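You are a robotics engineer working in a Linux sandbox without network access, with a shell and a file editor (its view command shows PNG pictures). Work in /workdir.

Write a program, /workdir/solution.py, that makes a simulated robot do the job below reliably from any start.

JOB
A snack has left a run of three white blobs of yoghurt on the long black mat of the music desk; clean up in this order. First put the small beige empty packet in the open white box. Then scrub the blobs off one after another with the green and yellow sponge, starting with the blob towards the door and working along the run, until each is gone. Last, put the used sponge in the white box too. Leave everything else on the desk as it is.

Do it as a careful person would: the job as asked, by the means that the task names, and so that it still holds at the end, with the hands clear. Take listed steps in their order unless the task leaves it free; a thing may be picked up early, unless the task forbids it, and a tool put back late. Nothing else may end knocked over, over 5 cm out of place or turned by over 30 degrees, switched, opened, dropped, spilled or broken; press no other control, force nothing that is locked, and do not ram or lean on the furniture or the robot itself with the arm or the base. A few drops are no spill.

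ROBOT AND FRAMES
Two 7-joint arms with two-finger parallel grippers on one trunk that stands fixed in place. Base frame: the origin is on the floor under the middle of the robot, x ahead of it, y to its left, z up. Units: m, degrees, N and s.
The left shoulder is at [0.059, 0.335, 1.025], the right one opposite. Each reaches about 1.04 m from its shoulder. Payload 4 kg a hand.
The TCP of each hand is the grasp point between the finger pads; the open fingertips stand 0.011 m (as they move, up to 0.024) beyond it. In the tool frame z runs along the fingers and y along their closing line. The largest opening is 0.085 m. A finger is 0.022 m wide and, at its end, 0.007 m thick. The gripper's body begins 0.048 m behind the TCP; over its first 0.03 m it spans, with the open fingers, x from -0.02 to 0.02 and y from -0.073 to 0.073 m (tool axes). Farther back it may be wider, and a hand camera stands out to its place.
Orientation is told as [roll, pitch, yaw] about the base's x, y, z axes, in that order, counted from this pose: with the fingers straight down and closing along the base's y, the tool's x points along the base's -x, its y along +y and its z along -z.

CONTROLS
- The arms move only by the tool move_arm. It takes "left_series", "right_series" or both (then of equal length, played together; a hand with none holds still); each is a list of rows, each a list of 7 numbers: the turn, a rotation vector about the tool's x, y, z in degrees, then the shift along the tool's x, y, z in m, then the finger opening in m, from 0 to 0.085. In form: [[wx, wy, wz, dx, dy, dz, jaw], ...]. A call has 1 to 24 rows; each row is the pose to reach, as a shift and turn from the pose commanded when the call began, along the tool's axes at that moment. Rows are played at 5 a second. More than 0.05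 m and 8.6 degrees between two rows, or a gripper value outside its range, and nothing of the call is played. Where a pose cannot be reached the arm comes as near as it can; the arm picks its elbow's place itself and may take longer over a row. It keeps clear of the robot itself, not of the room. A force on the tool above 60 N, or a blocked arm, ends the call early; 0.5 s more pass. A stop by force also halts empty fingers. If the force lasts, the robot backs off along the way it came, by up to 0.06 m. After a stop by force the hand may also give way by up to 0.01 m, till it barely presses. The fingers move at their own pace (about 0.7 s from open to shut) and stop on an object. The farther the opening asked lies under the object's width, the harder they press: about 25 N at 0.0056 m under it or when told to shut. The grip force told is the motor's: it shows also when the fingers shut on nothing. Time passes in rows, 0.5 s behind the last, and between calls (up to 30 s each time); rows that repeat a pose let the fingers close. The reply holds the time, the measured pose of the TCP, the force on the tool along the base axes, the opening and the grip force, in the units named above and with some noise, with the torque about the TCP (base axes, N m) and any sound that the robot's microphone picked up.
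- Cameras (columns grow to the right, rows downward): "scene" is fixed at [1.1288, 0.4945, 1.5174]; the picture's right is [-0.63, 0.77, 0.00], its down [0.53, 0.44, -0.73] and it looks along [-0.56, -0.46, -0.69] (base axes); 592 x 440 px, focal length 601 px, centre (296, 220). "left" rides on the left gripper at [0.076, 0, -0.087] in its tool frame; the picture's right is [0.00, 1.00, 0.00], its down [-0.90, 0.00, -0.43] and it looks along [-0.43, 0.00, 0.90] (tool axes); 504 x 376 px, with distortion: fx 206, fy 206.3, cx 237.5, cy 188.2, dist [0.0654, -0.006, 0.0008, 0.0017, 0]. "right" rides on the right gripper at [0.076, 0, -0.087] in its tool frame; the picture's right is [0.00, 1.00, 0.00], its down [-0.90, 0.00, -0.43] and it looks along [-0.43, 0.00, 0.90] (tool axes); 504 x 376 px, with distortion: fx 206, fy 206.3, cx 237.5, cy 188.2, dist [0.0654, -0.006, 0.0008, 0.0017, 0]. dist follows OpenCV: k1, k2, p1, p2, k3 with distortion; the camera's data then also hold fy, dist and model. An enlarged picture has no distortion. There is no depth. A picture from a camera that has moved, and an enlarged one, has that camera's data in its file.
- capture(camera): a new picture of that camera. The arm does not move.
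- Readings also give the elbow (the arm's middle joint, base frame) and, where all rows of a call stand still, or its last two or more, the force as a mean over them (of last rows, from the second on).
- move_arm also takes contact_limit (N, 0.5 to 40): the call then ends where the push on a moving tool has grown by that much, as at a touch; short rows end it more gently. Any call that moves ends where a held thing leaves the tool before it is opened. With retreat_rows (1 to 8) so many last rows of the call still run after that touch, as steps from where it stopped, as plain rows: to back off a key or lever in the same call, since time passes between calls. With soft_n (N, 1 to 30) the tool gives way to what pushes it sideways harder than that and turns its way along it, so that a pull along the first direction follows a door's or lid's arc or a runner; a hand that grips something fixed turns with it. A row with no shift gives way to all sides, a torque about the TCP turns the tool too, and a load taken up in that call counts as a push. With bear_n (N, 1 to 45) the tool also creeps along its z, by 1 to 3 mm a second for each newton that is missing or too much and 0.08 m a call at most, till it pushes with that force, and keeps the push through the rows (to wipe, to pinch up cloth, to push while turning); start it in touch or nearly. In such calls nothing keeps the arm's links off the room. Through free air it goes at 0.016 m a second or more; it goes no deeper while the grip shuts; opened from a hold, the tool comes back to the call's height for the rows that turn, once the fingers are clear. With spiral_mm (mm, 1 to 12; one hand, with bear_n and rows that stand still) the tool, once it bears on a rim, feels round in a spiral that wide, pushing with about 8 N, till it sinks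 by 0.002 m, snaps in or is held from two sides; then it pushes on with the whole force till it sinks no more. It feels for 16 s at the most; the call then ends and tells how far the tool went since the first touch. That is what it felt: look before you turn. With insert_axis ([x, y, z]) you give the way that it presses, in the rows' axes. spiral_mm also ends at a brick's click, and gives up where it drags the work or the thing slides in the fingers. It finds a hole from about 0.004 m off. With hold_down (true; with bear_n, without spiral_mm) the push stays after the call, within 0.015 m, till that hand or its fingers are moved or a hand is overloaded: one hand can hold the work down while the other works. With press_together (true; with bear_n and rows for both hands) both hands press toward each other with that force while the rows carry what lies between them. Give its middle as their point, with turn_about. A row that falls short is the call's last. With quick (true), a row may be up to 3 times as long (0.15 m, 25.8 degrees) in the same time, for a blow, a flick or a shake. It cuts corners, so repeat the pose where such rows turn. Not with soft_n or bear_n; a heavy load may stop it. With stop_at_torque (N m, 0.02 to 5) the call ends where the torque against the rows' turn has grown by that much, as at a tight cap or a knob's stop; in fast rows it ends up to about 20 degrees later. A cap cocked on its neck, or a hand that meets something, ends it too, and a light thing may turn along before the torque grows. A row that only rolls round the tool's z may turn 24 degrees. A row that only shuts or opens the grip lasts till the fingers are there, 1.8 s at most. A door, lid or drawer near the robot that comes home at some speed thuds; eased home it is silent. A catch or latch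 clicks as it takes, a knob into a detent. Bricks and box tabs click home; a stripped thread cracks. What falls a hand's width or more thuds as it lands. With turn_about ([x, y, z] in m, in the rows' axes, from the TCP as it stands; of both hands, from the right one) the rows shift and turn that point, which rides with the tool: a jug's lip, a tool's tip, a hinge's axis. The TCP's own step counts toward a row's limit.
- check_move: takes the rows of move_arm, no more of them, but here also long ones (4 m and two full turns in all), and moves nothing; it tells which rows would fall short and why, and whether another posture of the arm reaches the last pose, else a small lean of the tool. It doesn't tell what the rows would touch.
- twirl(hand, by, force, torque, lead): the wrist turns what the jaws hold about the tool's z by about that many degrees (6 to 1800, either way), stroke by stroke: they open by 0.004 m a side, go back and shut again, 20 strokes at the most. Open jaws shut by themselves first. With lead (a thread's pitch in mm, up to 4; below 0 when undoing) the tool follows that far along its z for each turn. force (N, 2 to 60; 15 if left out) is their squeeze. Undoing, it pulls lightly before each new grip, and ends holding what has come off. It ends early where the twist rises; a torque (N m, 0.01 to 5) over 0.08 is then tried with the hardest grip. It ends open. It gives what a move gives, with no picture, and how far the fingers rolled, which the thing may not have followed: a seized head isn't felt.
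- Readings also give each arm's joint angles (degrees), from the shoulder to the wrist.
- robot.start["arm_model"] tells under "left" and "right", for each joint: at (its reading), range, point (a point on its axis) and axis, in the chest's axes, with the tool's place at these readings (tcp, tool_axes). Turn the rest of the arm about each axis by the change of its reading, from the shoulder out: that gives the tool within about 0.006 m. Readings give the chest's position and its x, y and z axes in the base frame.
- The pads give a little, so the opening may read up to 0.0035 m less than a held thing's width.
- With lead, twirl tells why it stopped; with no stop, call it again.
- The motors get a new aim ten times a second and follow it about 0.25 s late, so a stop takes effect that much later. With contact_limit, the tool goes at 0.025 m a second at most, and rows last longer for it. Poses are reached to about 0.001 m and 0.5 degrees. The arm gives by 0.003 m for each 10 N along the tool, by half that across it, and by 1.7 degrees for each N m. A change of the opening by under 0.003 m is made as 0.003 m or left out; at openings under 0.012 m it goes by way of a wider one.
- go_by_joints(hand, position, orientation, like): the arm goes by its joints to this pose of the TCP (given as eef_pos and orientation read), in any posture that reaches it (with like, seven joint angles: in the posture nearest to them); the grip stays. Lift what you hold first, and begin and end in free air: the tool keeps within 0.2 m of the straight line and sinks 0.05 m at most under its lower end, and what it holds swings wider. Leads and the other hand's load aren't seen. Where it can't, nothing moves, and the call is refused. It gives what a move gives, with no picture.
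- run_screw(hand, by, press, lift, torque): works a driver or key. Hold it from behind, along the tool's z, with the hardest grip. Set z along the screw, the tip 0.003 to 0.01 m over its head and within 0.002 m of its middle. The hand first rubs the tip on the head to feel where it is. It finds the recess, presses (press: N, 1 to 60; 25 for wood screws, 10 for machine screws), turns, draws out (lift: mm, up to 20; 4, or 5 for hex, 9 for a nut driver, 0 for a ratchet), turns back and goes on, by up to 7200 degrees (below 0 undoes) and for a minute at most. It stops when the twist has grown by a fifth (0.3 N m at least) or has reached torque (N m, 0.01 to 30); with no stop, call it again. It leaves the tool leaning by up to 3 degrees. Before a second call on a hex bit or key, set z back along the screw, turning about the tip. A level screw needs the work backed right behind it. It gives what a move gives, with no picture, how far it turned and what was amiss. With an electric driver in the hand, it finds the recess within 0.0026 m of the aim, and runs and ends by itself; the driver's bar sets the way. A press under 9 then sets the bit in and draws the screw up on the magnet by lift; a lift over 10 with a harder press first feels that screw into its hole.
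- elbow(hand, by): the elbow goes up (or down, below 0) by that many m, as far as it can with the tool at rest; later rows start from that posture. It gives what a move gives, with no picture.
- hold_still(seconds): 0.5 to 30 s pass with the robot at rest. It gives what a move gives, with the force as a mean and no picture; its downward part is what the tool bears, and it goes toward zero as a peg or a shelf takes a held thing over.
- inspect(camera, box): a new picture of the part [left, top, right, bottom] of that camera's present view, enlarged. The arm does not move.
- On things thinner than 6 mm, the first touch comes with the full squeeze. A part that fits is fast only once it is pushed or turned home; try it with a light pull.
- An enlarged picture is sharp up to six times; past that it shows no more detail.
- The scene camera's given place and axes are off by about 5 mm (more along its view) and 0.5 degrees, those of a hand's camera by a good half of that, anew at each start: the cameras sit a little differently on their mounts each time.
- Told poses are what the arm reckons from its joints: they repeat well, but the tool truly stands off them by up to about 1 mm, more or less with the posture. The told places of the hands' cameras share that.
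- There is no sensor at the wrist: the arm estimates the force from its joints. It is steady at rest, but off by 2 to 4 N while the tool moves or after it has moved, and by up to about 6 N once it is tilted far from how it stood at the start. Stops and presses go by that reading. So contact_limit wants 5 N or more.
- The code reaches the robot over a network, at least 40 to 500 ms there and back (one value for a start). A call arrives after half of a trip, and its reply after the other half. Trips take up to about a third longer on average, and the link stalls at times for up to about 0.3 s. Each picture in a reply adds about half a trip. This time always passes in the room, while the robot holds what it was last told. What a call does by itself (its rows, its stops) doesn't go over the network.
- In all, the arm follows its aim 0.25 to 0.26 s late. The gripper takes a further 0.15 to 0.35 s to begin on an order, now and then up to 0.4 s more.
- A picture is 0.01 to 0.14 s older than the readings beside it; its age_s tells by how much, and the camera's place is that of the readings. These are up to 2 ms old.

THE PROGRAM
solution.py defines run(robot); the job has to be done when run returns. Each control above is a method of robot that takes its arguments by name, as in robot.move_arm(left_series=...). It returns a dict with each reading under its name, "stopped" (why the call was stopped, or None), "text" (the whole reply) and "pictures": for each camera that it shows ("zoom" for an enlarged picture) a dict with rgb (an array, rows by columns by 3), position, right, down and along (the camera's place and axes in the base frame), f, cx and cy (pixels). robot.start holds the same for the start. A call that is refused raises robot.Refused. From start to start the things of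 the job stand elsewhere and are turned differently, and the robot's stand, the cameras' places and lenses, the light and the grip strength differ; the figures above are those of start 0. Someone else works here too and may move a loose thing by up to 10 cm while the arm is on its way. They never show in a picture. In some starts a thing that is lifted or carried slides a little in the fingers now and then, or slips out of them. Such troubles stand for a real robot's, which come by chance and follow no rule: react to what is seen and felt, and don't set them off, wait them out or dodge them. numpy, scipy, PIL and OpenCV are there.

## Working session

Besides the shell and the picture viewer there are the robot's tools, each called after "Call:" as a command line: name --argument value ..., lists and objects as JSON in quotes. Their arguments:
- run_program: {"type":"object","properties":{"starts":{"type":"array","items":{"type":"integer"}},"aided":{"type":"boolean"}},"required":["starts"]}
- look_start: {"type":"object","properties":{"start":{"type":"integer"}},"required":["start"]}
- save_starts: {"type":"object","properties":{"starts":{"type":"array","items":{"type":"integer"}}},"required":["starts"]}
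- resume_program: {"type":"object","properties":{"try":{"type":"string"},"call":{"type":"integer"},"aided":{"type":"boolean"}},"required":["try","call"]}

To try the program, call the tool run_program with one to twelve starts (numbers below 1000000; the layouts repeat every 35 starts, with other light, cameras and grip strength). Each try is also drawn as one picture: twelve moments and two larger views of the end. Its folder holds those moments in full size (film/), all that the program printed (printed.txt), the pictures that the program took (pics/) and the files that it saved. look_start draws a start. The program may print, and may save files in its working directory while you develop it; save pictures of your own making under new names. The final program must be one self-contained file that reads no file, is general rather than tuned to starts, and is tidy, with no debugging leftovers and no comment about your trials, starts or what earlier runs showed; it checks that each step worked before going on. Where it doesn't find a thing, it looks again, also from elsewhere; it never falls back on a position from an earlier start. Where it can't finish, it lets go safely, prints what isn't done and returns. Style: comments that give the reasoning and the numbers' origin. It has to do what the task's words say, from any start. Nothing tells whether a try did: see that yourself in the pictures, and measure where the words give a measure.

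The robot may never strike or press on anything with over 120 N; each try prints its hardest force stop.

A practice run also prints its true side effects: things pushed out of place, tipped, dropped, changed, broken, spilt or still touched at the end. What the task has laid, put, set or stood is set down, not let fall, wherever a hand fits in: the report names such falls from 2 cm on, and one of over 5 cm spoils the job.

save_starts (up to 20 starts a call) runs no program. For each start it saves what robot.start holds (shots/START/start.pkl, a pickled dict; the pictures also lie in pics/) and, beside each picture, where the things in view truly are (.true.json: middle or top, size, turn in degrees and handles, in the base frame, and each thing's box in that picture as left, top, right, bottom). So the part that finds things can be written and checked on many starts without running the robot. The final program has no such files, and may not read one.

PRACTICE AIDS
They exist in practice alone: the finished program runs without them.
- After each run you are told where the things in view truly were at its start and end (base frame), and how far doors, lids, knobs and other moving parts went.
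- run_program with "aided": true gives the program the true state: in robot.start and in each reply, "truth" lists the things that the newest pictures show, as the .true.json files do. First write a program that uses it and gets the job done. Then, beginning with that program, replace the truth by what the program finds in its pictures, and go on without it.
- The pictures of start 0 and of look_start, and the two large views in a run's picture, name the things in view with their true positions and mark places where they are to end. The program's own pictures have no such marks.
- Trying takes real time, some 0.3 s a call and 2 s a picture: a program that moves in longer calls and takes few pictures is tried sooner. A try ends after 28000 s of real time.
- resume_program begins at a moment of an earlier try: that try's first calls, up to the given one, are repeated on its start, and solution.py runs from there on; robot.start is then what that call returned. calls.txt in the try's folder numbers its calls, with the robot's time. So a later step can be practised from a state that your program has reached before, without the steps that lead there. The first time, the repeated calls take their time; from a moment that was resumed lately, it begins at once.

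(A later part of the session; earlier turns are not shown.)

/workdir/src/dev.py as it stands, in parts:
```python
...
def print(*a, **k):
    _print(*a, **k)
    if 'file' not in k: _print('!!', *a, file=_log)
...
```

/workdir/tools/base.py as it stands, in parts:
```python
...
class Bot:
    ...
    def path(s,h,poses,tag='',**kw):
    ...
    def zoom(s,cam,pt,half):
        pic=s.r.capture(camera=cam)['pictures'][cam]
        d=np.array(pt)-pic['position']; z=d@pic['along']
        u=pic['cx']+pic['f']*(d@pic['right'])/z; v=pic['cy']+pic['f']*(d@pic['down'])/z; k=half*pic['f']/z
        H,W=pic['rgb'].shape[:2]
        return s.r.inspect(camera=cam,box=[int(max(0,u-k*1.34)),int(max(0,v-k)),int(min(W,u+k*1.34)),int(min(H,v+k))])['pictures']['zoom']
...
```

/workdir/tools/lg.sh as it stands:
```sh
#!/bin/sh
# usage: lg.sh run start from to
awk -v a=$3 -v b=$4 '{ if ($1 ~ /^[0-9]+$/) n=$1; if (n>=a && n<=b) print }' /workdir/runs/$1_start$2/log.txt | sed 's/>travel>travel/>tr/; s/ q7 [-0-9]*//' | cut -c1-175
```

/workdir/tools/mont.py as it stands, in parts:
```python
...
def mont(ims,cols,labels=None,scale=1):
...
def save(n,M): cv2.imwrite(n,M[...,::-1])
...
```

Call:
run_program --starts '[64,66,67,68,55,40,37,45,50,35,38,42]'

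```text
start 64: the program ran to its end; ended at 239 s after 109 calls; force stops 0; side effects: none; picture: runs/027_start64/film.png
truly, at the start (base frame, m): empty packet middle [0.724, -0.281, 0.761], turned -129.0 degrees; storage box middle [0.716, 0.32, 0.778], turned 3.0 degrees; sponge middle [0.765, 0.01, 0.769]; cooler power button middle [0.363, 0.439, 0.76], slid to -0.0 (shut 0.0, open 0.001); desk mat middle [0.744, -0.006, 0.751], turned -90.0 degrees; cooler speed button middle [0.331, 0.468, 0.76], slid to -0.0 (shut 0.0, open 0.001)
truly, at the end (base frame, m): empty packet middle [0.673, 0.313, 0.765], turned 94.0 degrees; storage box middle [0.716, 0.32, 0.778], turned 3.0 degrees; sponge middle [0.731, 0.317, 0.773]; cooler power button middle [0.363, 0.439, 0.76], slid to -0.0 (shut 0.0, open 0.001); cooler speed button middle [0.331, 0.468, 0.76], slid to -0.0 (shut 0.0, open 0.001); cooler cool button middle [0.3, 0.498, 0.76], slid to -0.0 (shut 0.0, open 0.001); tablet middle [0.749, 0.588, 0.818], turned -54.0 degrees; phone middle [0.741, -0.494, 0.755], turned -92.0 degrees; tablet wake button middle [0.814, 0.493, 0.821], slid to -0.0 (shut 0.0, open 0.001); cooler swing button middle [0.269, 0.527, 0.76], slid to -0.0 (shut 0.0, open 0.001); tablet stand middle [0.752, 0.59, 0.8], turned -54.0 degrees; guitar pick middle [0.838, -0.435, 0.753], turned -60.0 degrees; black laptop lid middle [0.806, -0.663, 0.771], turned to -0.0 degrees (shut 0.0, open 104.0); wooden block middle [0.882, 0.528, 0.772], turned -68.0 degrees; highest a piano key middle [0.911, -0.433, 0.794], turned to -0.0 degrees (shut 0.0, open 3.0); pitch wheel middle [0.909, 0.43, 0.791], turned to 0.0 degrees (shut 0.0, open 35.0)
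truly, parts that move: cooler power button slides from 0 (shut) to 1 (open) mm: -0 at the start, -0 to -0 on the way, -0 at the end; cooler speed button slides from 0 (shut) to 1 (open) mm: -0 at the start, -0 to -0 on the way, -0 at the end; high f piano key turns from 0 (shut) to 3 (open) degrees: -0 at the start, -0 to -0 on the way, -0 at the end; high g piano key turns from 0 (shut) to 3 (open) degrees: -0 at the start, -0 to -0 on the way, -0 at the end; high e piano key turns from 0 (shut) to 3 (open) degrees: -0 at the start, -0 to -0 on the way, -0 at the end; high a piano key turns from 0 (shut) to 3 (open) degrees: -0 at the start, -0 to -0 on the way, -0 at the end; high d piano key turns from 0 (shut) to 3 (open) degrees: -0 at the start, -0 to -0 on the way, -0 at the end; high b piano key turns from 0 (shut) to 3 (open) degrees: -0 at the start, -0 to -0 on the way, -0 at the end
Trying again: the right hand got no proper hold on the packet.
The desk is clean.
calls 109 time 238 cpu 6

start 66: the program ran to its end; ended at 183 s after 97 calls; force stops 0; side effects: none; picture: runs/027_start66/film.png
truly, at the start (base frame, m): empty packet middle [0.809, -0.153, 0.761], turned -94.0 degrees; storage box middle [0.701, 0.239, 0.778], turned 94.0 degrees; sponge middle [0.765, 0.01, 0.769]; cooler power button middle [0.363, 0.439, 0.76], slid to -0.0 (shut 0.0, open 0.001); desk mat middle [0.744, -0.006, 0.751], turned -90.0 degrees; cooler speed button middle [0.331, 0.468, 0.76], slid to -0.0 (shut 0.0, open 0.001); microphone middle [0.944, 0.216, 0.945], turned to 0.0 degrees (shut 0.0, open 60.0)
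truly, at the end (base frame, m): empty packet middle [0.702, 0.197, 0.765], turned 8.0 degrees; storage box middle [0.701, 0.239, 0.778], turned 94.0 degrees; sponge middle [0.687, 0.255, 0.773]; cooler power button middle [0.363, 0.439, 0.76], slid to -0.0 (shut 0.0, open 0.001); cooler speed button middle [0.331, 0.468, 0.76], slid to -0.0 (shut 0.0, open 0.001); cooler cool button middle [0.3, 0.498, 0.76], slid to -0.0 (shut 0.0, open 0.001); tablet middle [0.749, 0.588, 0.818], turned -54.0 degrees; phone middle [0.741, -0.494, 0.755], turned -91.0 degrees; tablet wake button middle [0.814, 0.493, 0.821], slid to -0.0 (shut 0.0, open 0.001); cooler swing button middle [0.269, 0.527, 0.76], slid to -0.0 (shut 0.0, open 0.001); tablet stand middle [0.752, 0.59, 0.8], turned -54.0 degrees; guitar pick middle [0.838, -0.435, 0.753], turned -60.0 degrees; black laptop lid middle [0.806, -0.663, 0.771], turned to -0.0 degrees (shut 0.0, open 104.0); wooden block middle [0.882, 0.528, 0.772], turned -68.0 degrees; pitch wheel middle [0.909, 0.43, 0.791], turned to 0.0 degrees (shut 0.0, open 35.0); modulation wheel middle [0.908, 0.39, 0.791], turned to 0.0 degrees (shut -35.0, open 35.0)
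truly, parts that move: cooler power button slides from 0 (shut) to 1 (open) mm: -0 at the start, -0 to -0 on the way, -0 at the end; cooler speed button slides from 0 (shut) to 1 (open) mm: -0 at the start, -0 to -0 on the way, -0 at the end; microphone turns from 0 (shut) to 60 (open) degrees: 0 at the start, 0 to 0 on the way, 0 at the end; high f piano key turns from 0 (shut) to 3 (open) degrees: -0 at the start, -0 to -0 on the way, -0 at the end; high g piano key turns from 0 (shut) to 3 (open) degrees: -0 at the start, -0 to -0 on the way, -0 at the end; high e piano key turns from 0 (shut) to 3 (open) degrees: -0 at the start, -0 to -0 on the way, -0 at the end; high a piano key turns from 0 (shut) to 3 (open) degrees: -0 at the start, -0 to -0 on the way, -0 at the end; high d piano key turns from 0 (shut) to 3 (open) degrees: -0 at the start, -0 to -0 on the way, -0 at the end
The desk is clean.
calls 97 time 183 cpu 7

start 67: the program ran to its end; ended at 236 s after 111 calls; force stops 0; side effects: none; picture: runs/027_start67/film.png
truly, at the start (base frame, m): empty packet middle [0.753, -0.203, 0.761], turned -91.0 degrees; storage box middle [0.712, 0.333, 0.778], turned -108.0 degrees; sponge middle [0.765, 0.01, 0.769]; cooler power button middle [0.363, 0.439, 0.76], slid to -0.0 (shut 0.0, open 0.001); phone middle [0.741, -0.494, 0.755], turned -92.0 degrees; desk mat middle [0.744, -0.006, 0.751], turned -90.0 degrees
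truly, at the end (base frame, m): empty packet middle [0.699, 0.277, 0.765], turned 168.0 degrees; storage box middle [0.699, 0.329, 0.778], turned -102.0 degrees; sponge middle [0.708, 0.348, 0.773]; cooler power button middle [0.363, 0.439, 0.76], slid to -0.0 (shut 0.0, open 0.001); cooler speed button middle [0.331, 0.468, 0.76], slid to -0.0 (shut 0.0, open 0.001); cooler cool button middle [0.3, 0.498, 0.76], slid to -0.0 (shut 0.0, open 0.001); tablet middle [0.749, 0.588, 0.818], turned -54.0 degrees; phone middle [0.741, -0.494, 0.755], turned -92.0 degrees; tablet wake button middle [0.814, 0.493, 0.821], slid to -0.0 (shut 0.0, open 0.001); cooler swing button middle [0.269, 0.527, 0.76], slid to -0.0 (shut 0.0, open 0.001); tablet stand middle [0.752, 0.59, 0.8], turned -54.0 degrees; guitar pick middle [0.838, -0.435, 0.753], turned -60.0 degrees; black laptop lid middle [0.806, -0.663, 0.771], turned to -0.0 degrees (shut 0.0, open 104.0); wooden block middle [0.882, 0.528, 0.772], turned -68.0 degrees; pitch wheel middle [0.909, 0.43, 0.791], turned to 0.0 degrees (shut 0.0, open 35.0); modulation wheel middle [0.908, 0.39, 0.791], turned to 0.0 degrees (shut -35.0, open 35.0)
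truly, parts that move: cooler power button slides from 0 (shut) to 1 (open) mm: -0 at the start, -0 to -0 on the way, -0 at the end; high f piano key turns from 0 (shut) to 3 (open) degrees: -0 at the start, -0 to -0 on the way, -0 at the end; high g piano key turns from 0 (shut) to 3 (open) degrees: -0 at the start, -0 to -0 on the way, -0 at the end; high e piano key turns from 0 (shut) to 3 (open) degrees: -0 at the start, -0 to -0 on the way, -0 at the end; high a piano key turns from 0 (shut) to 3 (open) degrees: -0 at the start, -0 to -0 on the way, -0 at the end; high d piano key turns from 0 (shut) to 3 (open) degrees: -0 at the start, -0 to -0 on the way, -0 at the end; high b piano key turns from 0 (shut) to 3 (open) degrees: -0 at the start, -0 to -0 on the way, -0 at the end; high c piano key turns from 0 (shut) to 3 (open) degrees: -0 at the start, -0 to -0 on the way, -0 at the end
Trying again: the packet slipped out of the right hand.
The desk is clean.
calls 111 time 236 cpu 6

start 68: the program ran to its end; ended at 194 s after 94 calls; force stops 0; side effects: none; picture: runs/027_start68/film.png
truly, at the start (base frame, m): empty packet middle [0.77, -0.163, 0.761], turned -133.0 degrees; storage box middle [0.712, 0.3, 0.778], turned -174.0 degrees; sponge middle [0.765, 0.01, 0.769]
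truly, at the end (base frame, m): empty packet middle [0.672, 0.296, 0.765], turned 99.0 degrees; storage box middle [0.712, 0.3, 0.778], turned -174.0 degrees; sponge middle [0.729, 0.309, 0.773]; cooler power button middle [0.363, 0.439, 0.76], slid to -0.0 (shut 0.0, open 0.001); cooler speed button middle [0.331, 0.468, 0.76], slid to -0.0 (shut 0.0, open 0.001); cooler cool button middle [0.3, 0.498, 0.76], slid to -0.0 (shut 0.0, open 0.001); tablet middle [0.749, 0.588, 0.818], turned -54.0 degrees; phone middle [0.741, -0.494, 0.755], turned -92.0 degrees; tablet wake button middle [0.814, 0.493, 0.821], slid to -0.0 (shut 0.0, open 0.001); tablet stand middle [0.752, 0.59, 0.8], turned -54.0 degrees; guitar pick middle [0.838, -0.435, 0.753], turned -60.0 degrees; black laptop lid middle [0.806, -0.663, 0.771], turned to -0.0 degrees (shut 0.0, open 104.0); wooden block middle [0.882, 0.528, 0.772], turned -68.0 degrees; pitch wheel middle [0.909, 0.43, 0.791], turned to 0.0 degrees (shut 0.0, open 35.0); modulation wheel middle [0.908, 0.39, 0.791], turned to 0.0 degrees (shut -35.0, open 35.0); highest a piano key middle [0.911, -0.433, 0.794], turned to -0.0 degrees (shut 0.0, open 3.0)
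truly, parts that move: high f piano key turns from 0 (shut) to 3 (open) degrees: -0 at the start, -0 to -0 on the way, -0 at the end; high g piano key turns from 0 (shut) to 3 (open) degrees: -0 at the start, -0 to -0 on the way, -0 at the end; high e piano key turns from 0 (shut) to 3 (open) degrees: -0 at the start, -0 to -0 on the way, -0 at the end; high a piano key turns from 0 (shut) to 3 (open) degrees: -0 at the start, -0 to -0 on the way, -0 at the end; high d piano key turns from 0 (shut) to 3 (open) degrees: -0 at the start, -0 to -0 on the way, -0 at the end; high b piano key turns from 0 (shut) to 3 (open) degrees: -0 at the start, -0 to -0 on the way, -0 at the end; high c piano key turns from 0 (shut) to 3 (open) degrees: -0 at the start, -0 to -0 on the way, -0 at the end; highest c piano key turns from 0 (shut) to 3 (open) degrees: -0 at the start, -0 to -0 on the way, -0 at the end
The desk is clean.
calls 94 time 194 cpu 5

start 55: the program ran to its end; ended at 222 s after 99 calls; force stops 0; side effects: none; picture: runs/027_start55/film.png
truly, at the start (base frame, m): empty packet middle [0.65, -0.256, 0.761], turned 177.0 degrees; storage box middle [0.7, 0.408, 0.778], turned 90.0 degrees; sponge middle [0.765, 0.06, 0.769]; desk mat middle [0.744, 0.044, 0.751], turned -90.0 degrees; short adapter cable middle [0.826, -0.002, 0.757], turned -90.0 degrees; phone middle [0.741, -0.444, 0.755], turned -92.0 degrees
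truly, at the end (base frame, m): storage box middle [0.7, 0.408, 0.778], turned 90.0 degrees; sponge middle [0.697, 0.383, 0.789]; cooler power button middle [0.363, 0.489, 0.76], slid to -0.0 (shut 0.0, open 0.001); cooler speed button middle [0.331, 0.518, 0.76], slid to -0.0 (shut 0.0, open 0.001); phone middle [0.741, -0.444, 0.755], turned -92.0 degrees; cooler cool button middle [0.3, 0.548, 0.76], slid to -0.0 (shut 0.0, open 0.001); tablet middle [0.749, 0.638, 0.818], turned -54.0 degrees; tablet wake button middle [0.814, 0.543, 0.821], slid to -0.0 (shut 0.0, open 0.001); cooler swing button middle [0.269, 0.577, 0.76], slid to -0.0 (shut 0.0, open 0.001); tablet stand middle [0.752, 0.64, 0.8], turned -54.0 degrees; guitar pick middle [0.838, -0.385, 0.753], turned -60.0 degrees; black laptop lid middle [0.806, -0.613, 0.771], turned to -0.0 degrees (shut 0.0, open 104.0); black laptop middle [0.806, -0.611, 0.759], turned 2.0 degrees; modulation wheel middle [0.908, 0.44, 0.791], turned to 0.0 degrees (shut -35.0, open 35.0); highest b piano key middle [0.911, -0.408, 0.794], turned to -0.0 degrees (shut 0.0, open 3.0); highest a piano key middle [0.911, -0.383, 0.794], turned to -0.0 degrees (shut 0.0, open 3.0)
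truly, parts that move: high a piano key turns from 0 (shut) to 3 (open) degrees: -0 at the start, -0 to -0 on the way, -0 at the end; high b piano key turns from 0 (shut) to 3 (open) degrees: -0 at the start, -0 to -0 on the way, -0 at the end; high g piano key turns from 0 (shut) to 3 (open) degrees: -0 at the start, -0 to -0 on the way, -0 at the end; highest c piano key turns from 0 (shut) to 3 (open) degrees: -0 at the start, -0 to -0 on the way, -0 at the end; high f piano key turns from 0 (shut) to 3 (open) degrees: -0 at the start, -0 to -0 on the way, -0 at the end; highest d piano key turns from 0 (shut) to 3 (open) degrees: -0 at the start, -0 to -0 on the way, -0 at the end; high e piano key turns from 0 (shut) to 3 (open) degrees: -0 at the start, -0 to -0 on the way, -0 at the end; highest e piano key turns from 0 (shut) to 3 (open) degrees: -0 at the start, -0 to -0 on the way, -0 at the end
The desk is clean.
calls 99 time 222 cpu 5

start 40: the program ran to its end; ended at 272 s after 123 calls; force stops 0; side effects: none; picture: runs/027_start40/film.png
truly, at the start (base frame, m): empty packet middle [0.744, -0.219, 0.761], turned -172.0 degrees; storage box middle [0.754, 0.377, 0.778], turned -38.0 degrees; sponge middle [0.815, 0.06, 0.769]; cooler power button middle [0.413, 0.489, 0.76], slid to -0.0 (shut 0.0, open 0.001); cooler speed button middle [0.381, 0.518, 0.76], slid to -0.0 (shut 0.0, open 0.001); cooler cool button middle [0.35, 0.548, 0.76], slid to -0.0 (shut 0.0, open 0.001)
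truly, at the end (base frame, m): empty packet middle [0.782, 0.353, 0.765], turned -127.0 degrees; storage box middle [0.754, 0.377, 0.778], turned -38.0 degrees; sponge middle [0.742, 0.395, 0.773]; cooler power button middle [0.413, 0.489, 0.76], slid to -0.0 (shut 0.0, open 0.001); cooler speed button middle [0.381, 0.518, 0.76], slid to -0.0 (shut 0.0, open 0.001); cooler cool button middle [0.35, 0.548, 0.76], slid to -0.0 (shut 0.0, open 0.001); cooler swing button middle [0.319, 0.577, 0.76], slid to -0.0 (shut 0.0, open 0.001); phone middle [0.791, -0.444, 0.755], turned -92.0 degrees; tablet middle [0.799, 0.638, 0.818], turned -54.0 degrees; tablet wake button middle [0.864, 0.543, 0.821], slid to -0.0 (shut 0.0, open 0.001); tablet stand middle [0.802, 0.64, 0.8], turned -54.0 degrees; guitar pick middle [0.888, -0.385, 0.753], turned -60.0 degrees
truly, parts that move: cooler power button slides from 0 (shut) to 1 (open) mm: -0 at the start, -0 to -0 on the way, -0 at the end; cooler speed button slides from 0 (shut) to 1 (open) mm: -0 at the start, -0 to -0 on the way, -0 at the end; cooler cool button slides from 0 (shut) to 1 (open) mm: -0 at the start, -0 to -0 on the way, -0 at the end; high a piano key turns from 0 (shut) to 3 (open) degrees: -0 at the start, -0 to -0 on the way, -0 at the end; high b piano key turns from 0 (shut) to 3 (open) degrees: -0 at the start, -0 to -0 on the way, -0 at the end; high g piano key turns from 0 (shut) to 3 (open) degrees: -0 at the start, -0 to -0 on the way, -0 at the end; highest c piano key turns from 0 (shut) to 3 (open) degrees: -0 at the start, -0 to -0 on the way, -0 at the end; high f piano key turns from 0 (shut) to 3 (open) degrees: -0 at the start, -0 to -0 on the way, -0 at the end
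Trying again: the packet slipped out of the left hand.
The desk is clean.
calls 123 time 272 cpu 6

start 37: the program ran to its end; ended at 208 s after 107 calls; force stops 0; side effects: none; picture: runs/027_start37/film.png
truly, at the start (base frame, m): empty packet middle [0.708, -0.316, 0.761], turned 71.0 degrees; storage box middle [0.746, 0.135, 0.778], turned -141.0 degrees; sponge middle [0.815, -0.04, 0.769]; cooler power button middle [0.413, 0.389, 0.76], slid to -0.0 (shut 0.0, open 0.001); cooler speed button middle [0.381, 0.418, 0.76], slid to -0.0 (shut 0.0, open 0.001); cooler cool button middle [0.35, 0.448, 0.76], slid to -0.0 (shut 0.0, open 0.001)
truly, at the end (base frame, m): empty packet middle [0.713, 0.11, 0.765], turned -54.0 degrees; storage box middle [0.746, 0.135, 0.778], turned -141.0 degrees; sponge middle [0.765, 0.151, 0.773]; cooler power button middle [0.413, 0.389, 0.76], slid to -0.0 (shut 0.0, open 0.001); cooler speed button middle [0.381, 0.418, 0.76], slid to -0.0 (shut 0.0, open 0.001); cooler cool button middle [0.35, 0.448, 0.76], slid to -0.0 (shut 0.0, open 0.001); tablet middle [0.799, 0.538, 0.818], turned -54.0 degrees; phone middle [0.791, -0.544, 0.755], turned -91.0 degrees; tablet stand middle [0.802, 0.54, 0.8], turned -54.0 degrees
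truly, parts that move: cooler power button slides from 0 (shut) to 1 (open) mm: -0 at the start, -0 to -0 on the way, -0 at the end; cooler speed button slides from 0 (shut) to 1 (open) mm: -0 at the start, -0 to -0 on the way, -0 at the end; cooler cool button slides from 0 (shut) to 1 (open) mm: -0 at the start, -0 to -0 on the way, -0 at the end; high d piano key turns from 0 (shut) to 3 (open) degrees: -0 at the start, -0 to -0 on the way, -0 at the end; high e piano key turns from 0 (shut) to 3 (open) degrees: -0 at the start, -0 to -0 on the way, -0 at the end; high c piano key turns from 0 (shut) to 3 (open) degrees: -0 at the start, -0 to -0 on the way, -0 at the end; microphone turns from 0 (shut) to 60 (open) degrees: 0 at the start, 0 to 0 on the way, 0 at the end; high f piano key turns from 0 (shut) to 3 (open) degrees: -0 at the start, -0 to -0 on the way, -0 at the end
Trying again: the packet slipped out of the right hand.
The desk is clean.
calls 107 time 208 cpu 5

start 45: the program ran to its end; ended at 194 s after 103 calls; force stops 0; side effects: none; picture: runs/027_start45/film.png
truly, at the start (base frame, m): empty packet middle [0.78, -0.265, 0.761], turned 15.0 degrees; storage box middle [0.77, 0.3, 0.778], turned 11.0 degrees; sponge middle [0.815, 0.01, 0.769]; cooler power button middle [0.413, 0.439, 0.76], slid to -0.0 (shut 0.0, open 0.001)
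truly, at the end (base frame, m): empty packet middle [0.809, 0.306, 0.765], turned -78.0 degrees; storage box middle [0.77, 0.3, 0.778], turned 11.0 degrees; sponge middle [0.754, 0.296, 0.773]; cooler power button middle [0.413, 0.439, 0.76], slid to -0.0 (shut 0.0, open 0.001); cooler speed button middle [0.381, 0.468, 0.76], slid to -0.0 (shut 0.0, open 0.001); cooler cool button middle [0.35, 0.498, 0.76], slid to -0.0 (shut 0.0, open 0.001); cooler swing button middle [0.319, 0.527, 0.76], slid to -0.0 (shut 0.0, open 0.001); tablet middle [0.799, 0.588, 0.818], turned -54.0 degrees; phone middle [0.791, -0.494, 0.755], turned -92.0 degrees; tablet wake button middle [0.864, 0.493, 0.821], slid to -0.0 (shut 0.0, open 0.001); tablet stand middle [0.802, 0.59, 0.8], turned -54.0 degrees; guitar pick middle [0.888, -0.435, 0.753], turned -60.0 degrees
truly, parts that move: cooler power button slides from 0 (shut) to 1 (open) mm: -0 at the start, -0 to -0 on the way, -0 at the end; high f piano key turns from 0 (shut) to 3 (open) degrees: -0 at the start, -0 to -0 on the way, -0 at the end; high g piano key turns from 0 (shut) to 3 (open) degrees: -0 at the start, -0 to -0 on the way, -0 at the end; high e piano key turns from 0 (shut) to 3 (open) degrees: -0 at the start, -0 to -0 on the way, -0 at the end; high a piano key turns from 0 (shut) to 3 (open) degrees: -0 at the start, -0 to -0 on the way, -0 at the end; cooler speed button slides from 0 (shut) to 1 (open) mm: -0 at the start, -0 to -0 on the way, -0 at the end; microphone turns from 0 (shut) to 60 (open) degrees: 0 at the start, 0 to 0 on the way, 0 at the end; cooler cool button slides from 0 (shut) to 1 (open) mm: -0 at the start, -0 to -0 on the way, -0 at the end
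The desk is clean.
calls 103 time 194 cpu 5

start 50: the program ran to its end; ended at 187 s after 94 calls; force stops 0; side effects: none; picture: runs/027_start50/film.png
truly, at the start (base frame, m): empty packet middle [0.662, -0.263, 0.761], turned -173.0 degrees; storage box middle [0.696, 0.258, 0.778], turned 53.0 degrees; sponge middle [0.765, 0.01, 0.769]; cooler power button middle [0.363, 0.439, 0.76], slid to -0.0 (shut 0.0, open 0.001)
truly, at the end (base frame, m): empty packet middle [0.673, 0.227, 0.765], turned 137.0 degrees; storage box middle [0.696, 0.258, 0.778], turned 53.0 degrees; sponge middle [0.704, 0.276, 0.773]; cooler power button middle [0.363, 0.439, 0.76], slid to -0.0 (shut 0.0, open 0.001); cooler speed button middle [0.331, 0.468, 0.76], slid to -0.0 (shut 0.0, open 0.001); cooler cool button middle [0.3, 0.498, 0.76], slid to -0.0 (shut 0.0, open 0.001); tablet middle [0.749, 0.588, 0.818], turned -54.0 degrees; phone middle [0.741, -0.494, 0.755], turned -92.0 degrees; tablet wake button middle [0.814, 0.493, 0.821], slid to -0.0 (shut 0.0, open 0.001); cooler swing button middle [0.269, 0.527, 0.76], slid to -0.0 (shut 0.0, open 0.001); tablet stand middle [0.752, 0.59, 0.8], turned -54.0 degrees; guitar pick middle [0.838, -0.435, 0.753], turned -60.0 degrees; black laptop lid middle [0.806, -0.663, 0.771], turned to -0.0 degrees (shut 0.0, open 104.0); wooden block middle [0.882, 0.528, 0.772], turned -68.0 degrees; pitch wheel middle [0.909, 0.43, 0.791], turned to 0.0 degrees (shut 0.0, open 35.0); highest a piano key middle [0.911, -0.433, 0.794], turned to -0.0 degrees (shut 0.0, open 3.0)
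truly, parts that move: cooler power button slides from 0 (shut) to 1 (open) mm: -0 at the start, -0 to -0 on the way, -0 at the end; high f piano key turns from 0 (shut) to 3 (open) degrees: -0 at the start, -0 to -0 on the way, -0 at the end; high g piano key turns from 0 (shut) to 3 (open) degrees: -0 at the start, -0 to -0 on the way, -0 at the end; high e piano key turns from 0 (shut) to 3 (open) degrees: -0 at the start, -0 to -0 on the way, -0 at the end; high a piano key turns from 0 (shut) to 3 (open) degrees: -0 at the start, -0 to -0 on the way, -0 at the end; high d piano key turns from 0 (shut) to 3 (open) degrees: -0 at the start, -0 to -0 on the way, -0 at the end; high b piano key turns from 0 (shut) to 3 (open) degrees: -0 at the start, -0 to -0 on the way, -0 at the end; high c piano key turns from 0 (shut) to 3 (open) degrees: -0 at the start, -0 to -0 on the way, -0 at the end
The desk is clean.
calls 94 time 187 cpu 5

start 35: the program ran to its end; ended at 232 s after 106 calls; force stops 0; side effects: none; picture: runs/027_start35/film.png
truly, at the start (base frame, m): empty packet middle [0.783, -0.176, 0.761], turned 13.0 degrees; storage box middle [0.719, 0.316, 0.778], turned 142.0 degrees; sponge middle [0.765, 0.01, 0.769]; cooler power button middle [0.363, 0.439, 0.76], slid to -0.0 (shut 0.0, open 0.001); cooler speed button middle [0.331, 0.468, 0.76], slid to -0.0 (shut 0.0, open 0.001)
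truly, at the end (base frame, m): empty packet middle [0.749, 0.292, 0.765], turned 54.0 degrees; storage box middle [0.719, 0.316, 0.778], turned 142.0 degrees; sponge middle [0.71, 0.337, 0.773]; cooler power button middle [0.363, 0.439, 0.76], slid to -0.0 (shut 0.0, open 0.001); cooler speed button middle [0.331, 0.468, 0.76], slid to -0.0 (shut 0.0, open 0.001); cooler cool button middle [0.3, 0.498, 0.76], slid to -0.0 (shut 0.0, open 0.001); phone middle [0.741, -0.494, 0.755], turned -92.0 degrees; tablet middle [0.749, 0.588, 0.818], turned -54.0 degrees; tablet wake button middle [0.814, 0.493, 0.821], slid to -0.0 (shut 0.0, open 0.001); tablet stand middle [0.752, 0.59, 0.8], turned -54.0 degrees; guitar pick middle [0.838, -0.435, 0.753], turned -60.0 degrees; black laptop lid middle [0.806, -0.663, 0.771], turned to -0.0 degrees (shut 0.0, open 104.0); highest a piano key middle [0.911, -0.433, 0.794], turned to -0.0 degrees (shut 0.0, open 3.0); highest g piano key middle [0.912, -0.408, 0.794], turned to -0.0 degrees (shut 0.0, open 3.0); wooden block middle [0.882, 0.528, 0.772], turned -68.0 degrees; pitch wheel middle [0.909, 0.43, 0.791], turned to 0.0 degrees (shut 0.0, open 35.0)
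truly, parts that move: cooler power button slides from 0 (shut) to 1 (open) mm: -0 at the start, -0 to -0 on the way, -0 at the end; cooler speed button slides from 0 (shut) to 1 (open) mm: -0 at the start, -0 to -0 on the way, -0 at the end; high f piano key turns from 0 (shut) to 3 (open) degrees: -0 at the start, -0 to -0 on the way, -0 at the end; high g piano key turns from 0 (shut) to 3 (open) degrees: -0 at the start, -0 to -0 on the way, -0 at the end; high e piano key turns from 0 (shut) to 3 (open) degrees: -0 at the start, -0 to -0 on the way, -0 at the end; high a piano key turns from 0 (shut) to 3 (open) degrees: -0 at the start, -0 to -0 on the way, -0 at the end; high d piano key turns from 0 (shut) to 3 (open) degrees: -0 at the start, -0 to -0 on the way, -0 at the end; high b piano key turns from 0 (shut) to 3 (open) degrees: -0 at the start, -0 to -0 on the way, -0 at the end
The desk is clean.
calls 106 time 232 cpu 5

start 38: the program ran to its end; ended at 198 s after 106 calls; force stops 0; side effects: none; picture: runs/027_start38/film.png
truly, at the start (base frame, m): empty packet middle [0.745, -0.125, 0.761], turned 53.0 degrees; storage box middle [0.679, 0.304, 0.778], turned -144.0 degrees; sponge middle [0.715, 0.06, 0.769]; cooler power button middle [0.313, 0.489, 0.76], slid to -0.0 (shut 0.0, open 0.001); phone middle [0.691, -0.444, 0.755], turned -92.0 degrees; desk mat middle [0.694, 0.044, 0.751], turned -90.0 degrees; cooler speed button middle [0.281, 0.518, 0.76], slid to -0.0 (shut 0.0, open 0.001); high g piano key middle [0.865, -0.195, 0.794], turned to -0.0 degrees (shut 0.0, open 3.0); high a piano key middle [0.864, -0.22, 0.794], turned to -0.0 degrees (shut 0.0, open 3.0); high f piano key middle [0.865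, -0.17, 0.794], turned to -0.0 degrees (shut 0.0, open 3.0); high b piano key middle [0.864, -0.245, 0.794], turned to -0.0 degrees (shut 0.0, open 3.0); high e piano key middle [0.867, -0.151, 0.794], turned to -0.0 degrees (shut 0.0, open 3.0); microphone middle [0.894, 0.266, 0.945], turned to 0.0 degrees (shut 0.0, open 60.0); highest c piano key middle [0.865, -0.263, 0.794], turned to -0.0 degrees (shut 0.0, open 3.0)
truly, at the end (base frame, m): empty packet middle [0.651, 0.282, 0.765], turned -55.0 degrees; storage box middle [0.679, 0.304, 0.778], turned -144.0 degrees; sponge middle [0.693, 0.318, 0.773]; phone middle [0.691, -0.444, 0.755], turned -92.0 degrees; tablet wake button middle [0.764, 0.543, 0.821], slid to -0.0 (shut 0.0, open 0.001); tablet middle [0.699, 0.638, 0.818], turned -54.0 degrees; guitar pick middle [0.788, -0.385, 0.753], turned -60.0 degrees; tablet stand middle [0.702, 0.64, 0.8], turned -54.0 degrees; black laptop lid middle [0.756, -0.613, 0.771], turned to -0.0 degrees (shut 0.0, open 104.0); black laptop middle [0.756, -0.611, 0.759], turned 2.0 degrees; modulation wheel middle [0.858, 0.44, 0.791], turned to 0.0 degrees (shut -35.0, open 35.0); highest b piano key middle [0.861, -0.408, 0.794], turned to -0.0 degrees (shut 0.0, open 3.0); highest a piano key middle [0.861, -0.383, 0.794], turned to -0.0 degrees (shut 0.0, open 3.0); pitch wheel middle [0.859, 0.48, 0.791], turned to 0.0 degrees (shut 0.0, open 35.0); highest g piano key middle [0.862, -0.358, 0.794], turned to -0.0 degrees (shut 0.0, open 3.0); microphone middle [0.894, 0.266, 0.945], turned to 0.0 degrees (shut 0.0, open 60.0)
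truly, parts that move: cooler power button slides from 0 (shut) to 1 (open) mm: -0 at the start, -0 to -0 on the way, -0 at the end; cooler speed button slides from 0 (shut) to 1 (open) mm: -0 at the start, -0 to -0 on the way, -0 at the end; high g piano key turns from 0 (shut) to 3 (open) degrees: -0 at the start, -0 to -0 on the way, -0 at the end; high a piano key turns from 0 (shut) to 3 (open) degrees: -0 at the start, -0 to -0 on the way, -0 at the end; high f piano key turns from 0 (shut) to 3 (open) degrees: -0 at the start, -0 to -0 on the way, -0 at the end; high b piano key turns from 0 (shut) to 3 (open) degrees: -0 at the start, -0 to -0 on the way, -0 at the end; high e piano key turns from 0 (shut) to 3 (open) degrees: -0 at the start, -0 to -0 on the way, -0 at the end; microphone turns from 0 (shut) to 60 (open) degrees: 0 at the start, 0 to 0 on the way, 0 at the end
Trying again: the left hand got no proper hold on the packet.
Trying again: the packet slipped out of the right hand.
The desk is clean.
calls 106 time 198 cpu 5

start 42: the program ran to its end; ended at 196 s after 94 calls; force stops 0; side effects: sponge was let fall 2 cm into its place; picture: runs/027_start42/film.png
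truly, at the start (base frame, m): empty packet middle [0.775, -0.1, 0.761], turned -90.0 degrees; storage box middle [0.737, 0.366, 0.778], turned -96.0 degrees; sponge middle [0.765, 0.06, 0.769]; cooler power button middle [0.363, 0.489, 0.76], slid to -0.0 (shut 0.0, open 0.001); desk mat middle [0.744, 0.044, 0.751], turned -90.0 degrees; cooler speed button middle [0.331, 0.518, 0.76], slid to -0.0 (shut 0.0, open 0.001)
truly, at the end (base frame, m): empty packet middle [0.722, 0.328, 0.765], turned 4.0 degrees; storage box middle [0.724, 0.366, 0.778], turned -91.0 degrees; sponge middle [0.724, 0.395, 0.773]; cooler power button middle [0.363, 0.489, 0.76], slid to -0.0 (shut 0.0, open 0.001); cooler speed button middle [0.331, 0.518, 0.76], slid to -0.0 (shut 0.0, open 0.001); phone middle [0.741, -0.444, 0.755], turned -92.0 degrees; tablet middle [0.749, 0.638, 0.818], turned -54.0 degrees; tablet wake button middle [0.814, 0.543, 0.821], slid to -0.0 (shut 0.0, open 0.001); tablet stand middle [0.752, 0.64, 0.8], turned -54.0 degrees; guitar pick middle [0.838, -0.385, 0.753], turned -60.0 degrees; black laptop lid middle [0.806, -0.613, 0.771], turned to -0.0 degrees (shut 0.0, open 104.0); black laptop middle [0.806, -0.611, 0.759], turned 2.0 degrees; modulation wheel middle [0.908, 0.44, 0.791], turned to 0.0 degrees (shut -35.0, open 35.0); highest b piano key middle [0.911, -0.408, 0.794], turned to -0.0 degrees (shut 0.0, open 3.0); highest a piano key middle [0.911, -0.383, 0.794], turned to -0.0 degrees (shut 0.0, open 3.0); pitch wheel middle [0.909, 0.48, 0.791], turned to 0.0 degrees (shut 0.0, open 35.0)
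truly, parts that move: cooler power button slides from 0 (shut) to 1 (open) mm: -0 at the start, -0 to -0 on the way, -0 at the end; cooler speed button slides from 0 (shut) to 1 (open) mm: -0 at the start, -0 to -0 on the way, -0 at the end; high a piano key turns from 0 (shut) to 3 (open) degrees: -0 at the start, -0 to -0 on the way, -0 at the end; high b piano key turns from 0 (shut) to 3 (open) degrees: -0 at the start, -0 to -0 on the way, -0 at the end; high g piano key turns from 0 (shut) to 3 (open) degrees: -0 at the start, -0 to -0 on the way, -0 at the end; highest c piano key turns from 0 (shut) to 3 (open) degrees: -0 at the start, -0 to -0 on the way, -0 at the end; high f piano key turns from 0 (shut) to 3 (open) degrees: -0 at the start, -0 to -0 on the way, -0 at the end; highest d piano key turns from 0 (shut) to 3 (open) degrees: -0 at the start, -0 to -0 on the way, -0 at the end
The desk is clean.
calls 94 time 196 cpu 5
```

View /workdir/runs/027_start55/film.png

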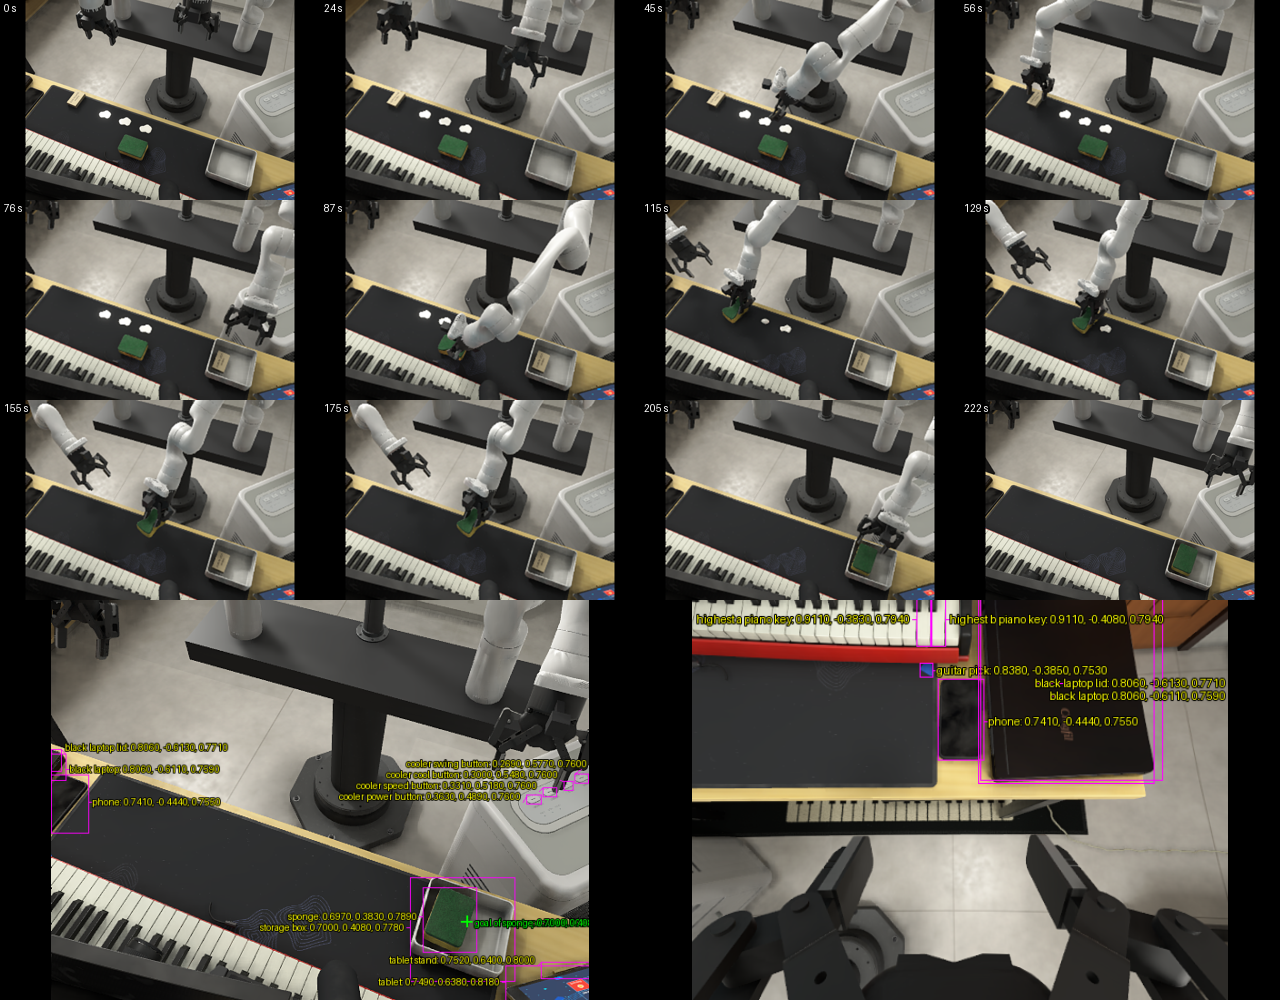

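```bash
cd /workdir && for r in runs/027_*; do echo "$r: $(grep residue $r/log.txt | awk '{printf $3" "}')  blobs $(grep '   survey' $r/log.txt | grep -o "\['.*'\] l" | cut -c1-62)"; done; python3 -c "
import cv2; print(cv2.imread('runs/027_start55/film.png').shape, cv2.imread('runs/027_start55/film/'+sorted(__import__('os').listdir('runs/027_start55/film'))[-1]).shape)"; ls runs/027_start55/film
```

```text
runs/027_start35: 0 6 9 3 0 22 0   blobs ['[0.671 -0.160]', '[0.671 -0.070]', '[0.671 0.020]'] l
runs/027_start37: 0 25 0 8 7 4 0   blobs ['[0.721 -0.209]', '[0.721 -0.119]', '[0.721 -0.029]'] l
runs/027_start38: 0 23 0 10 0   blobs ['[0.622 -0.110]', '[0.622 -0.020]', '[0.622 0.071]'] l
runs/027_start40: 20 4 0 9 0 23 6 0   blobs ['[0.721 -0.111]', '[0.722 -0.020]', '[0.722 0.070]'] l
runs/027_start42: 19 0 0 0   blobs ['[0.671 -0.110]', '[0.671 -0.020]', '[0.671 0.070]'] l
runs/027_start45: 19 0 4 0 12 0   blobs ['[0.722 -0.160]', '[0.722 -0.070]', '[0.722 0.020]'] l
runs/027_start50: 0 6 0 0   blobs ['[0.671 -0.162]', '[0.670 -0.072]', '[0.670 0.018]'] l
runs/027_start55: 2 0 46 0 35 2 0   blobs ['[0.669 -0.111]', '[0.669 -0.020]', '[0.668 0.070]'] l
runs/027_start64: 0 60 11 0 0   blobs ['[0.669 -0.161]', '[0.669 -0.071]', '[0.669 0.019]'] l
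runs/027_start66: 0 20 0 0   blobs ['[0.669 -0.161]', '[0.669 -0.071]', '[0.669 0.019]'] l
runs/027_start67: 0 15 0 32 0   blobs ['[0.670 -0.161]', '[0.670 -0.071]', '[0.671 0.019]'] l
runs/027_start68: 36 0 0 0   blobs ['[0.670 -0.160]', '[0.670 -0.070]', '[0.670 0.020]'] l
(1000, 1280, 3) (400, 640, 3)
00_0s.png
01_24s.png
02_45s.png
03_56s.png
04_76s.png
05_87s.png
06_115s.png
07_129s.png
08_155s.png
09_175s.png
10_205s.png
11_222s.png
```

```bash
cd /workdir && cat > tools/ends.py <<'E'
import sys,glob,cv2; sys.path.insert(0,'/workdir/tools'); import mont
ims=[];lab=[]
for r in sorted(glob.glob(f'/workdir/runs/{sys.argv[1]}_*')):
    im=cv2.imread(sorted(glob.glob(r+'/film/*.png'))[-1])[...,::-1]
    ims.append(im[130:400,50:590]); lab.append(r.split('start')[1])
mont.save('/workdir/view/a.png',mont.mont(ims,3,lab))
E
python3 tools/ends.py 027
```

```text
(no output)
```

View /workdir/view/a.png

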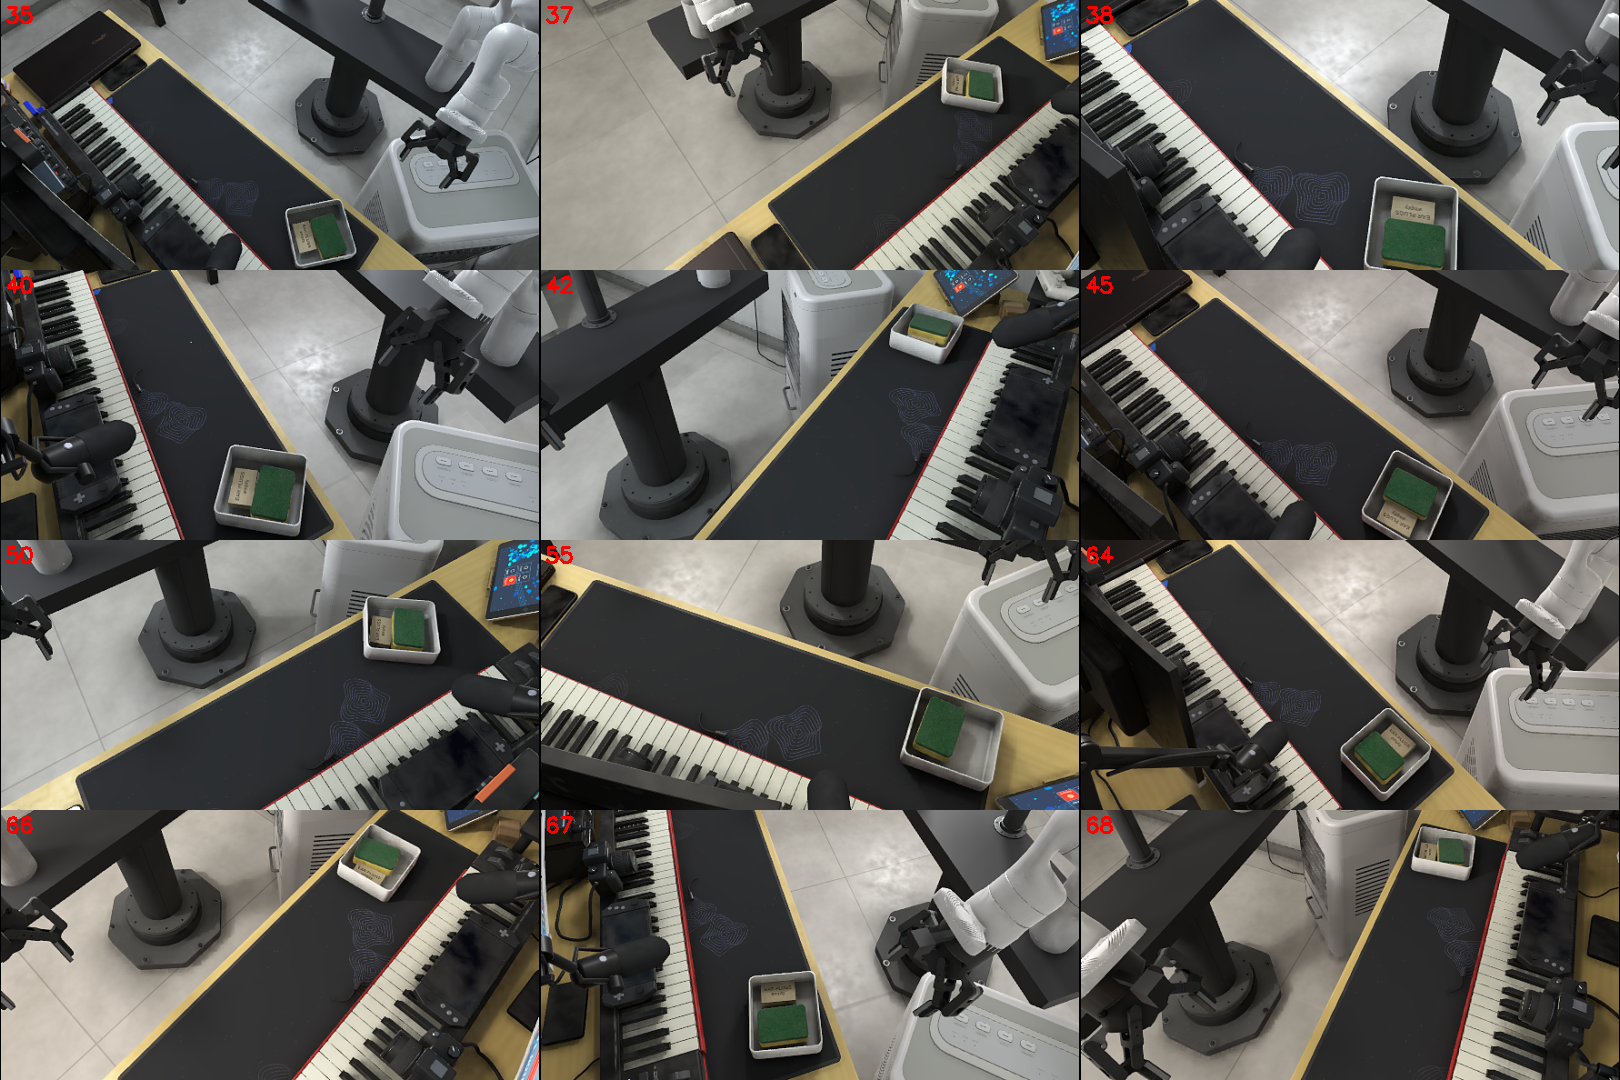

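```bash
cd /workdir && tools/lg.sh 027 55 44 62; echo; grep -E 'rub l|residue' runs/027_start40/log.txt | cut -c1-120; python3 - <<'E'
import sys,glob,cv2; sys.path.insert(0,'tools'); import mont
a=cv2.imread(sorted(glob.glob('runs/027_start40/film/*.png'))[-1])[...,::-1]
b=cv2.imread(sorted(glob.glob('runs/027_start40/film/*.png'))[0])[...,::-1]
c=cv2.imread('runs/027_start55/film/06_115s.png')[...,::-1]
z=sorted(glob.glob('runs/027_start40/pics/*zoom.png'))
ims=[cv2.resize(x,(400,300),interpolation=cv2.INTER_CUBIC) for x in (b[150:300,150:350],a[150:300,150:350],c[170:320,130:330])]+[cv2.resize(cv2.imread(x)[...,::-1],(400,300),interpolation=cv2.INTER_AREA) for x in z]
mont.save('view/a.png',mont.mont(ims,4,['40 start','40 end','55 115s']+[x[-12:-4] for x in z]))
E
```

```text
44 t106.2  scrub>rub>tr l6 [0.6692 -0.0806 0.8552] ypr[160 30 -0] w40.3 g5.4 F[-0.8 -0.2 -1.3]  
45   residue 2 [1 -44]
46 t109.0  scrub>rub>tr l3 [0.6654 -0.1526 0.8558] ypr[160 30 -0] w40.3 g4.6 F[0.7 -0.7 -0.5]  
47 t114.7  scrub>rub l24 [0.6630 -0.1431 0.7891] ypr[160 31 0] w40.7 g6.0 F[5.1 -1.9 4.2]  
48 t118.8  scrub>rub>tr l7 [0.6697 -0.0807 0.8547] ypr[160 30 0] w40.3 g5.0 F[-0.4 -1.4 -1.2]  
49   residue 0 
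50   look11 l 
51 t121.3  scrub>watch>tr r3 [0.5827 -0.2552 0.8439] ypr[-110 55 -0] w85.1 g0.1 F[-3.0 -2.6 -1.7]  
53 t123.2  scrub>rub>tr l2 [0.6636 -0.0188 0.8547] ypr[160 30 0] w40.3 g4.3 F[1.8 0.0 -0.7]  
54 t128.9  scrub>rub l24 [0.6611 -0.0105 0.7877] ypr[160 31 0] w41.0 g6.8 F[4.4 -2.8 3.9]  
55 t130.9  scrub>rub>tr l6 [0.6686 0.0090 0.8554] ypr[160 30 0] w40.7 g5.4 F[-0.8 0.0 -0.8]  
56   residue 46 [-15 -39]
57 t133.5  scrub>rub>tr l2 [0.6531 -0.0579 0.8556] ypr[160 30 0] w40.7 g4.9 F[2.1 0.5 -1.4]  
58 t139.2  scrub>rub l24 [0.6497 -0.0487 0.7881] ypr[160 31 0] w41.0 g6.3 F[6.3 -2.5 4.2]  
59 t142.2  scrub>rub>tr l7 [0.6689 0.0089 0.8553] ypr[160 30 0] w40.7 g5.2 F[1.7 0.5 -0.4]  
60   residue 0 
61   look12 l 
62 t144.8  scrub>watch>tr r3 [0.5833 -0.1646 0.8441] ypr[-110 55 -0] w85.1 g0.1 F[-2.1 -1.4 -0.6]  

71 t164.1  scrub>rub l24 [0.7109 -0.1005 0.7918] ypr[160 31 -7] w42.0 g5.6 F[1.5 -4.2 3.5] q7 -31  
73   residue 20 [4 -8]
75 t174.5  scrub>rub l24 [0.7140 -0.1198 0.7915] ypr[160 31 -7] w42.0 g5.6 F[1.0 -3.2 4.1] q7 -31  
77   residue 4 [12 40]
79 t185.7  scrub>rub l24 [0.7229 -0.0826 0.7914] ypr[180 31 -8] w42.0 g5.6 F[0.9 -4.3 4.4] q7 -49  
81   residue 0 
86 t198.3  scrub>rub l24 [0.7117 -0.0104 0.7909] ypr[160 31 -8] w42.0 g5.3 F[1.4 -4.1 4.5] q7 -26  
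88   residue 9 [1 15]
90 t208.3  scrub>rub l24 [0.7001 0.0223 0.7905] ypr[170 31 -7] w42.0 g6.1 F[1.4 -3.5 4.2] q7 -34  
92   residue 0 
98 t222.1  scrub>rub l24 [0.7121 0.0808 0.7909] ypr[160 31 -8] w42.0 g5.4 F[1.4 -4.4 4.2] q7 -17  
100   residue 23 [8 -33]
102 t231.6  scrub>rub l24 [0.7224 0.0230 0.7912] ypr[160 31 -8] w42.0 g5.6 F[0.7 -3.9 4.4] q7 -21  
104   residue 6 [1 55]
106 t241.8  scrub>rub l24 [0.7125 0.1351 0.7903] ypr[160 31 -8] w42.0 g6.1 F[1.4 -2.9 4.4] q7 -10  
108   residue 0 
```

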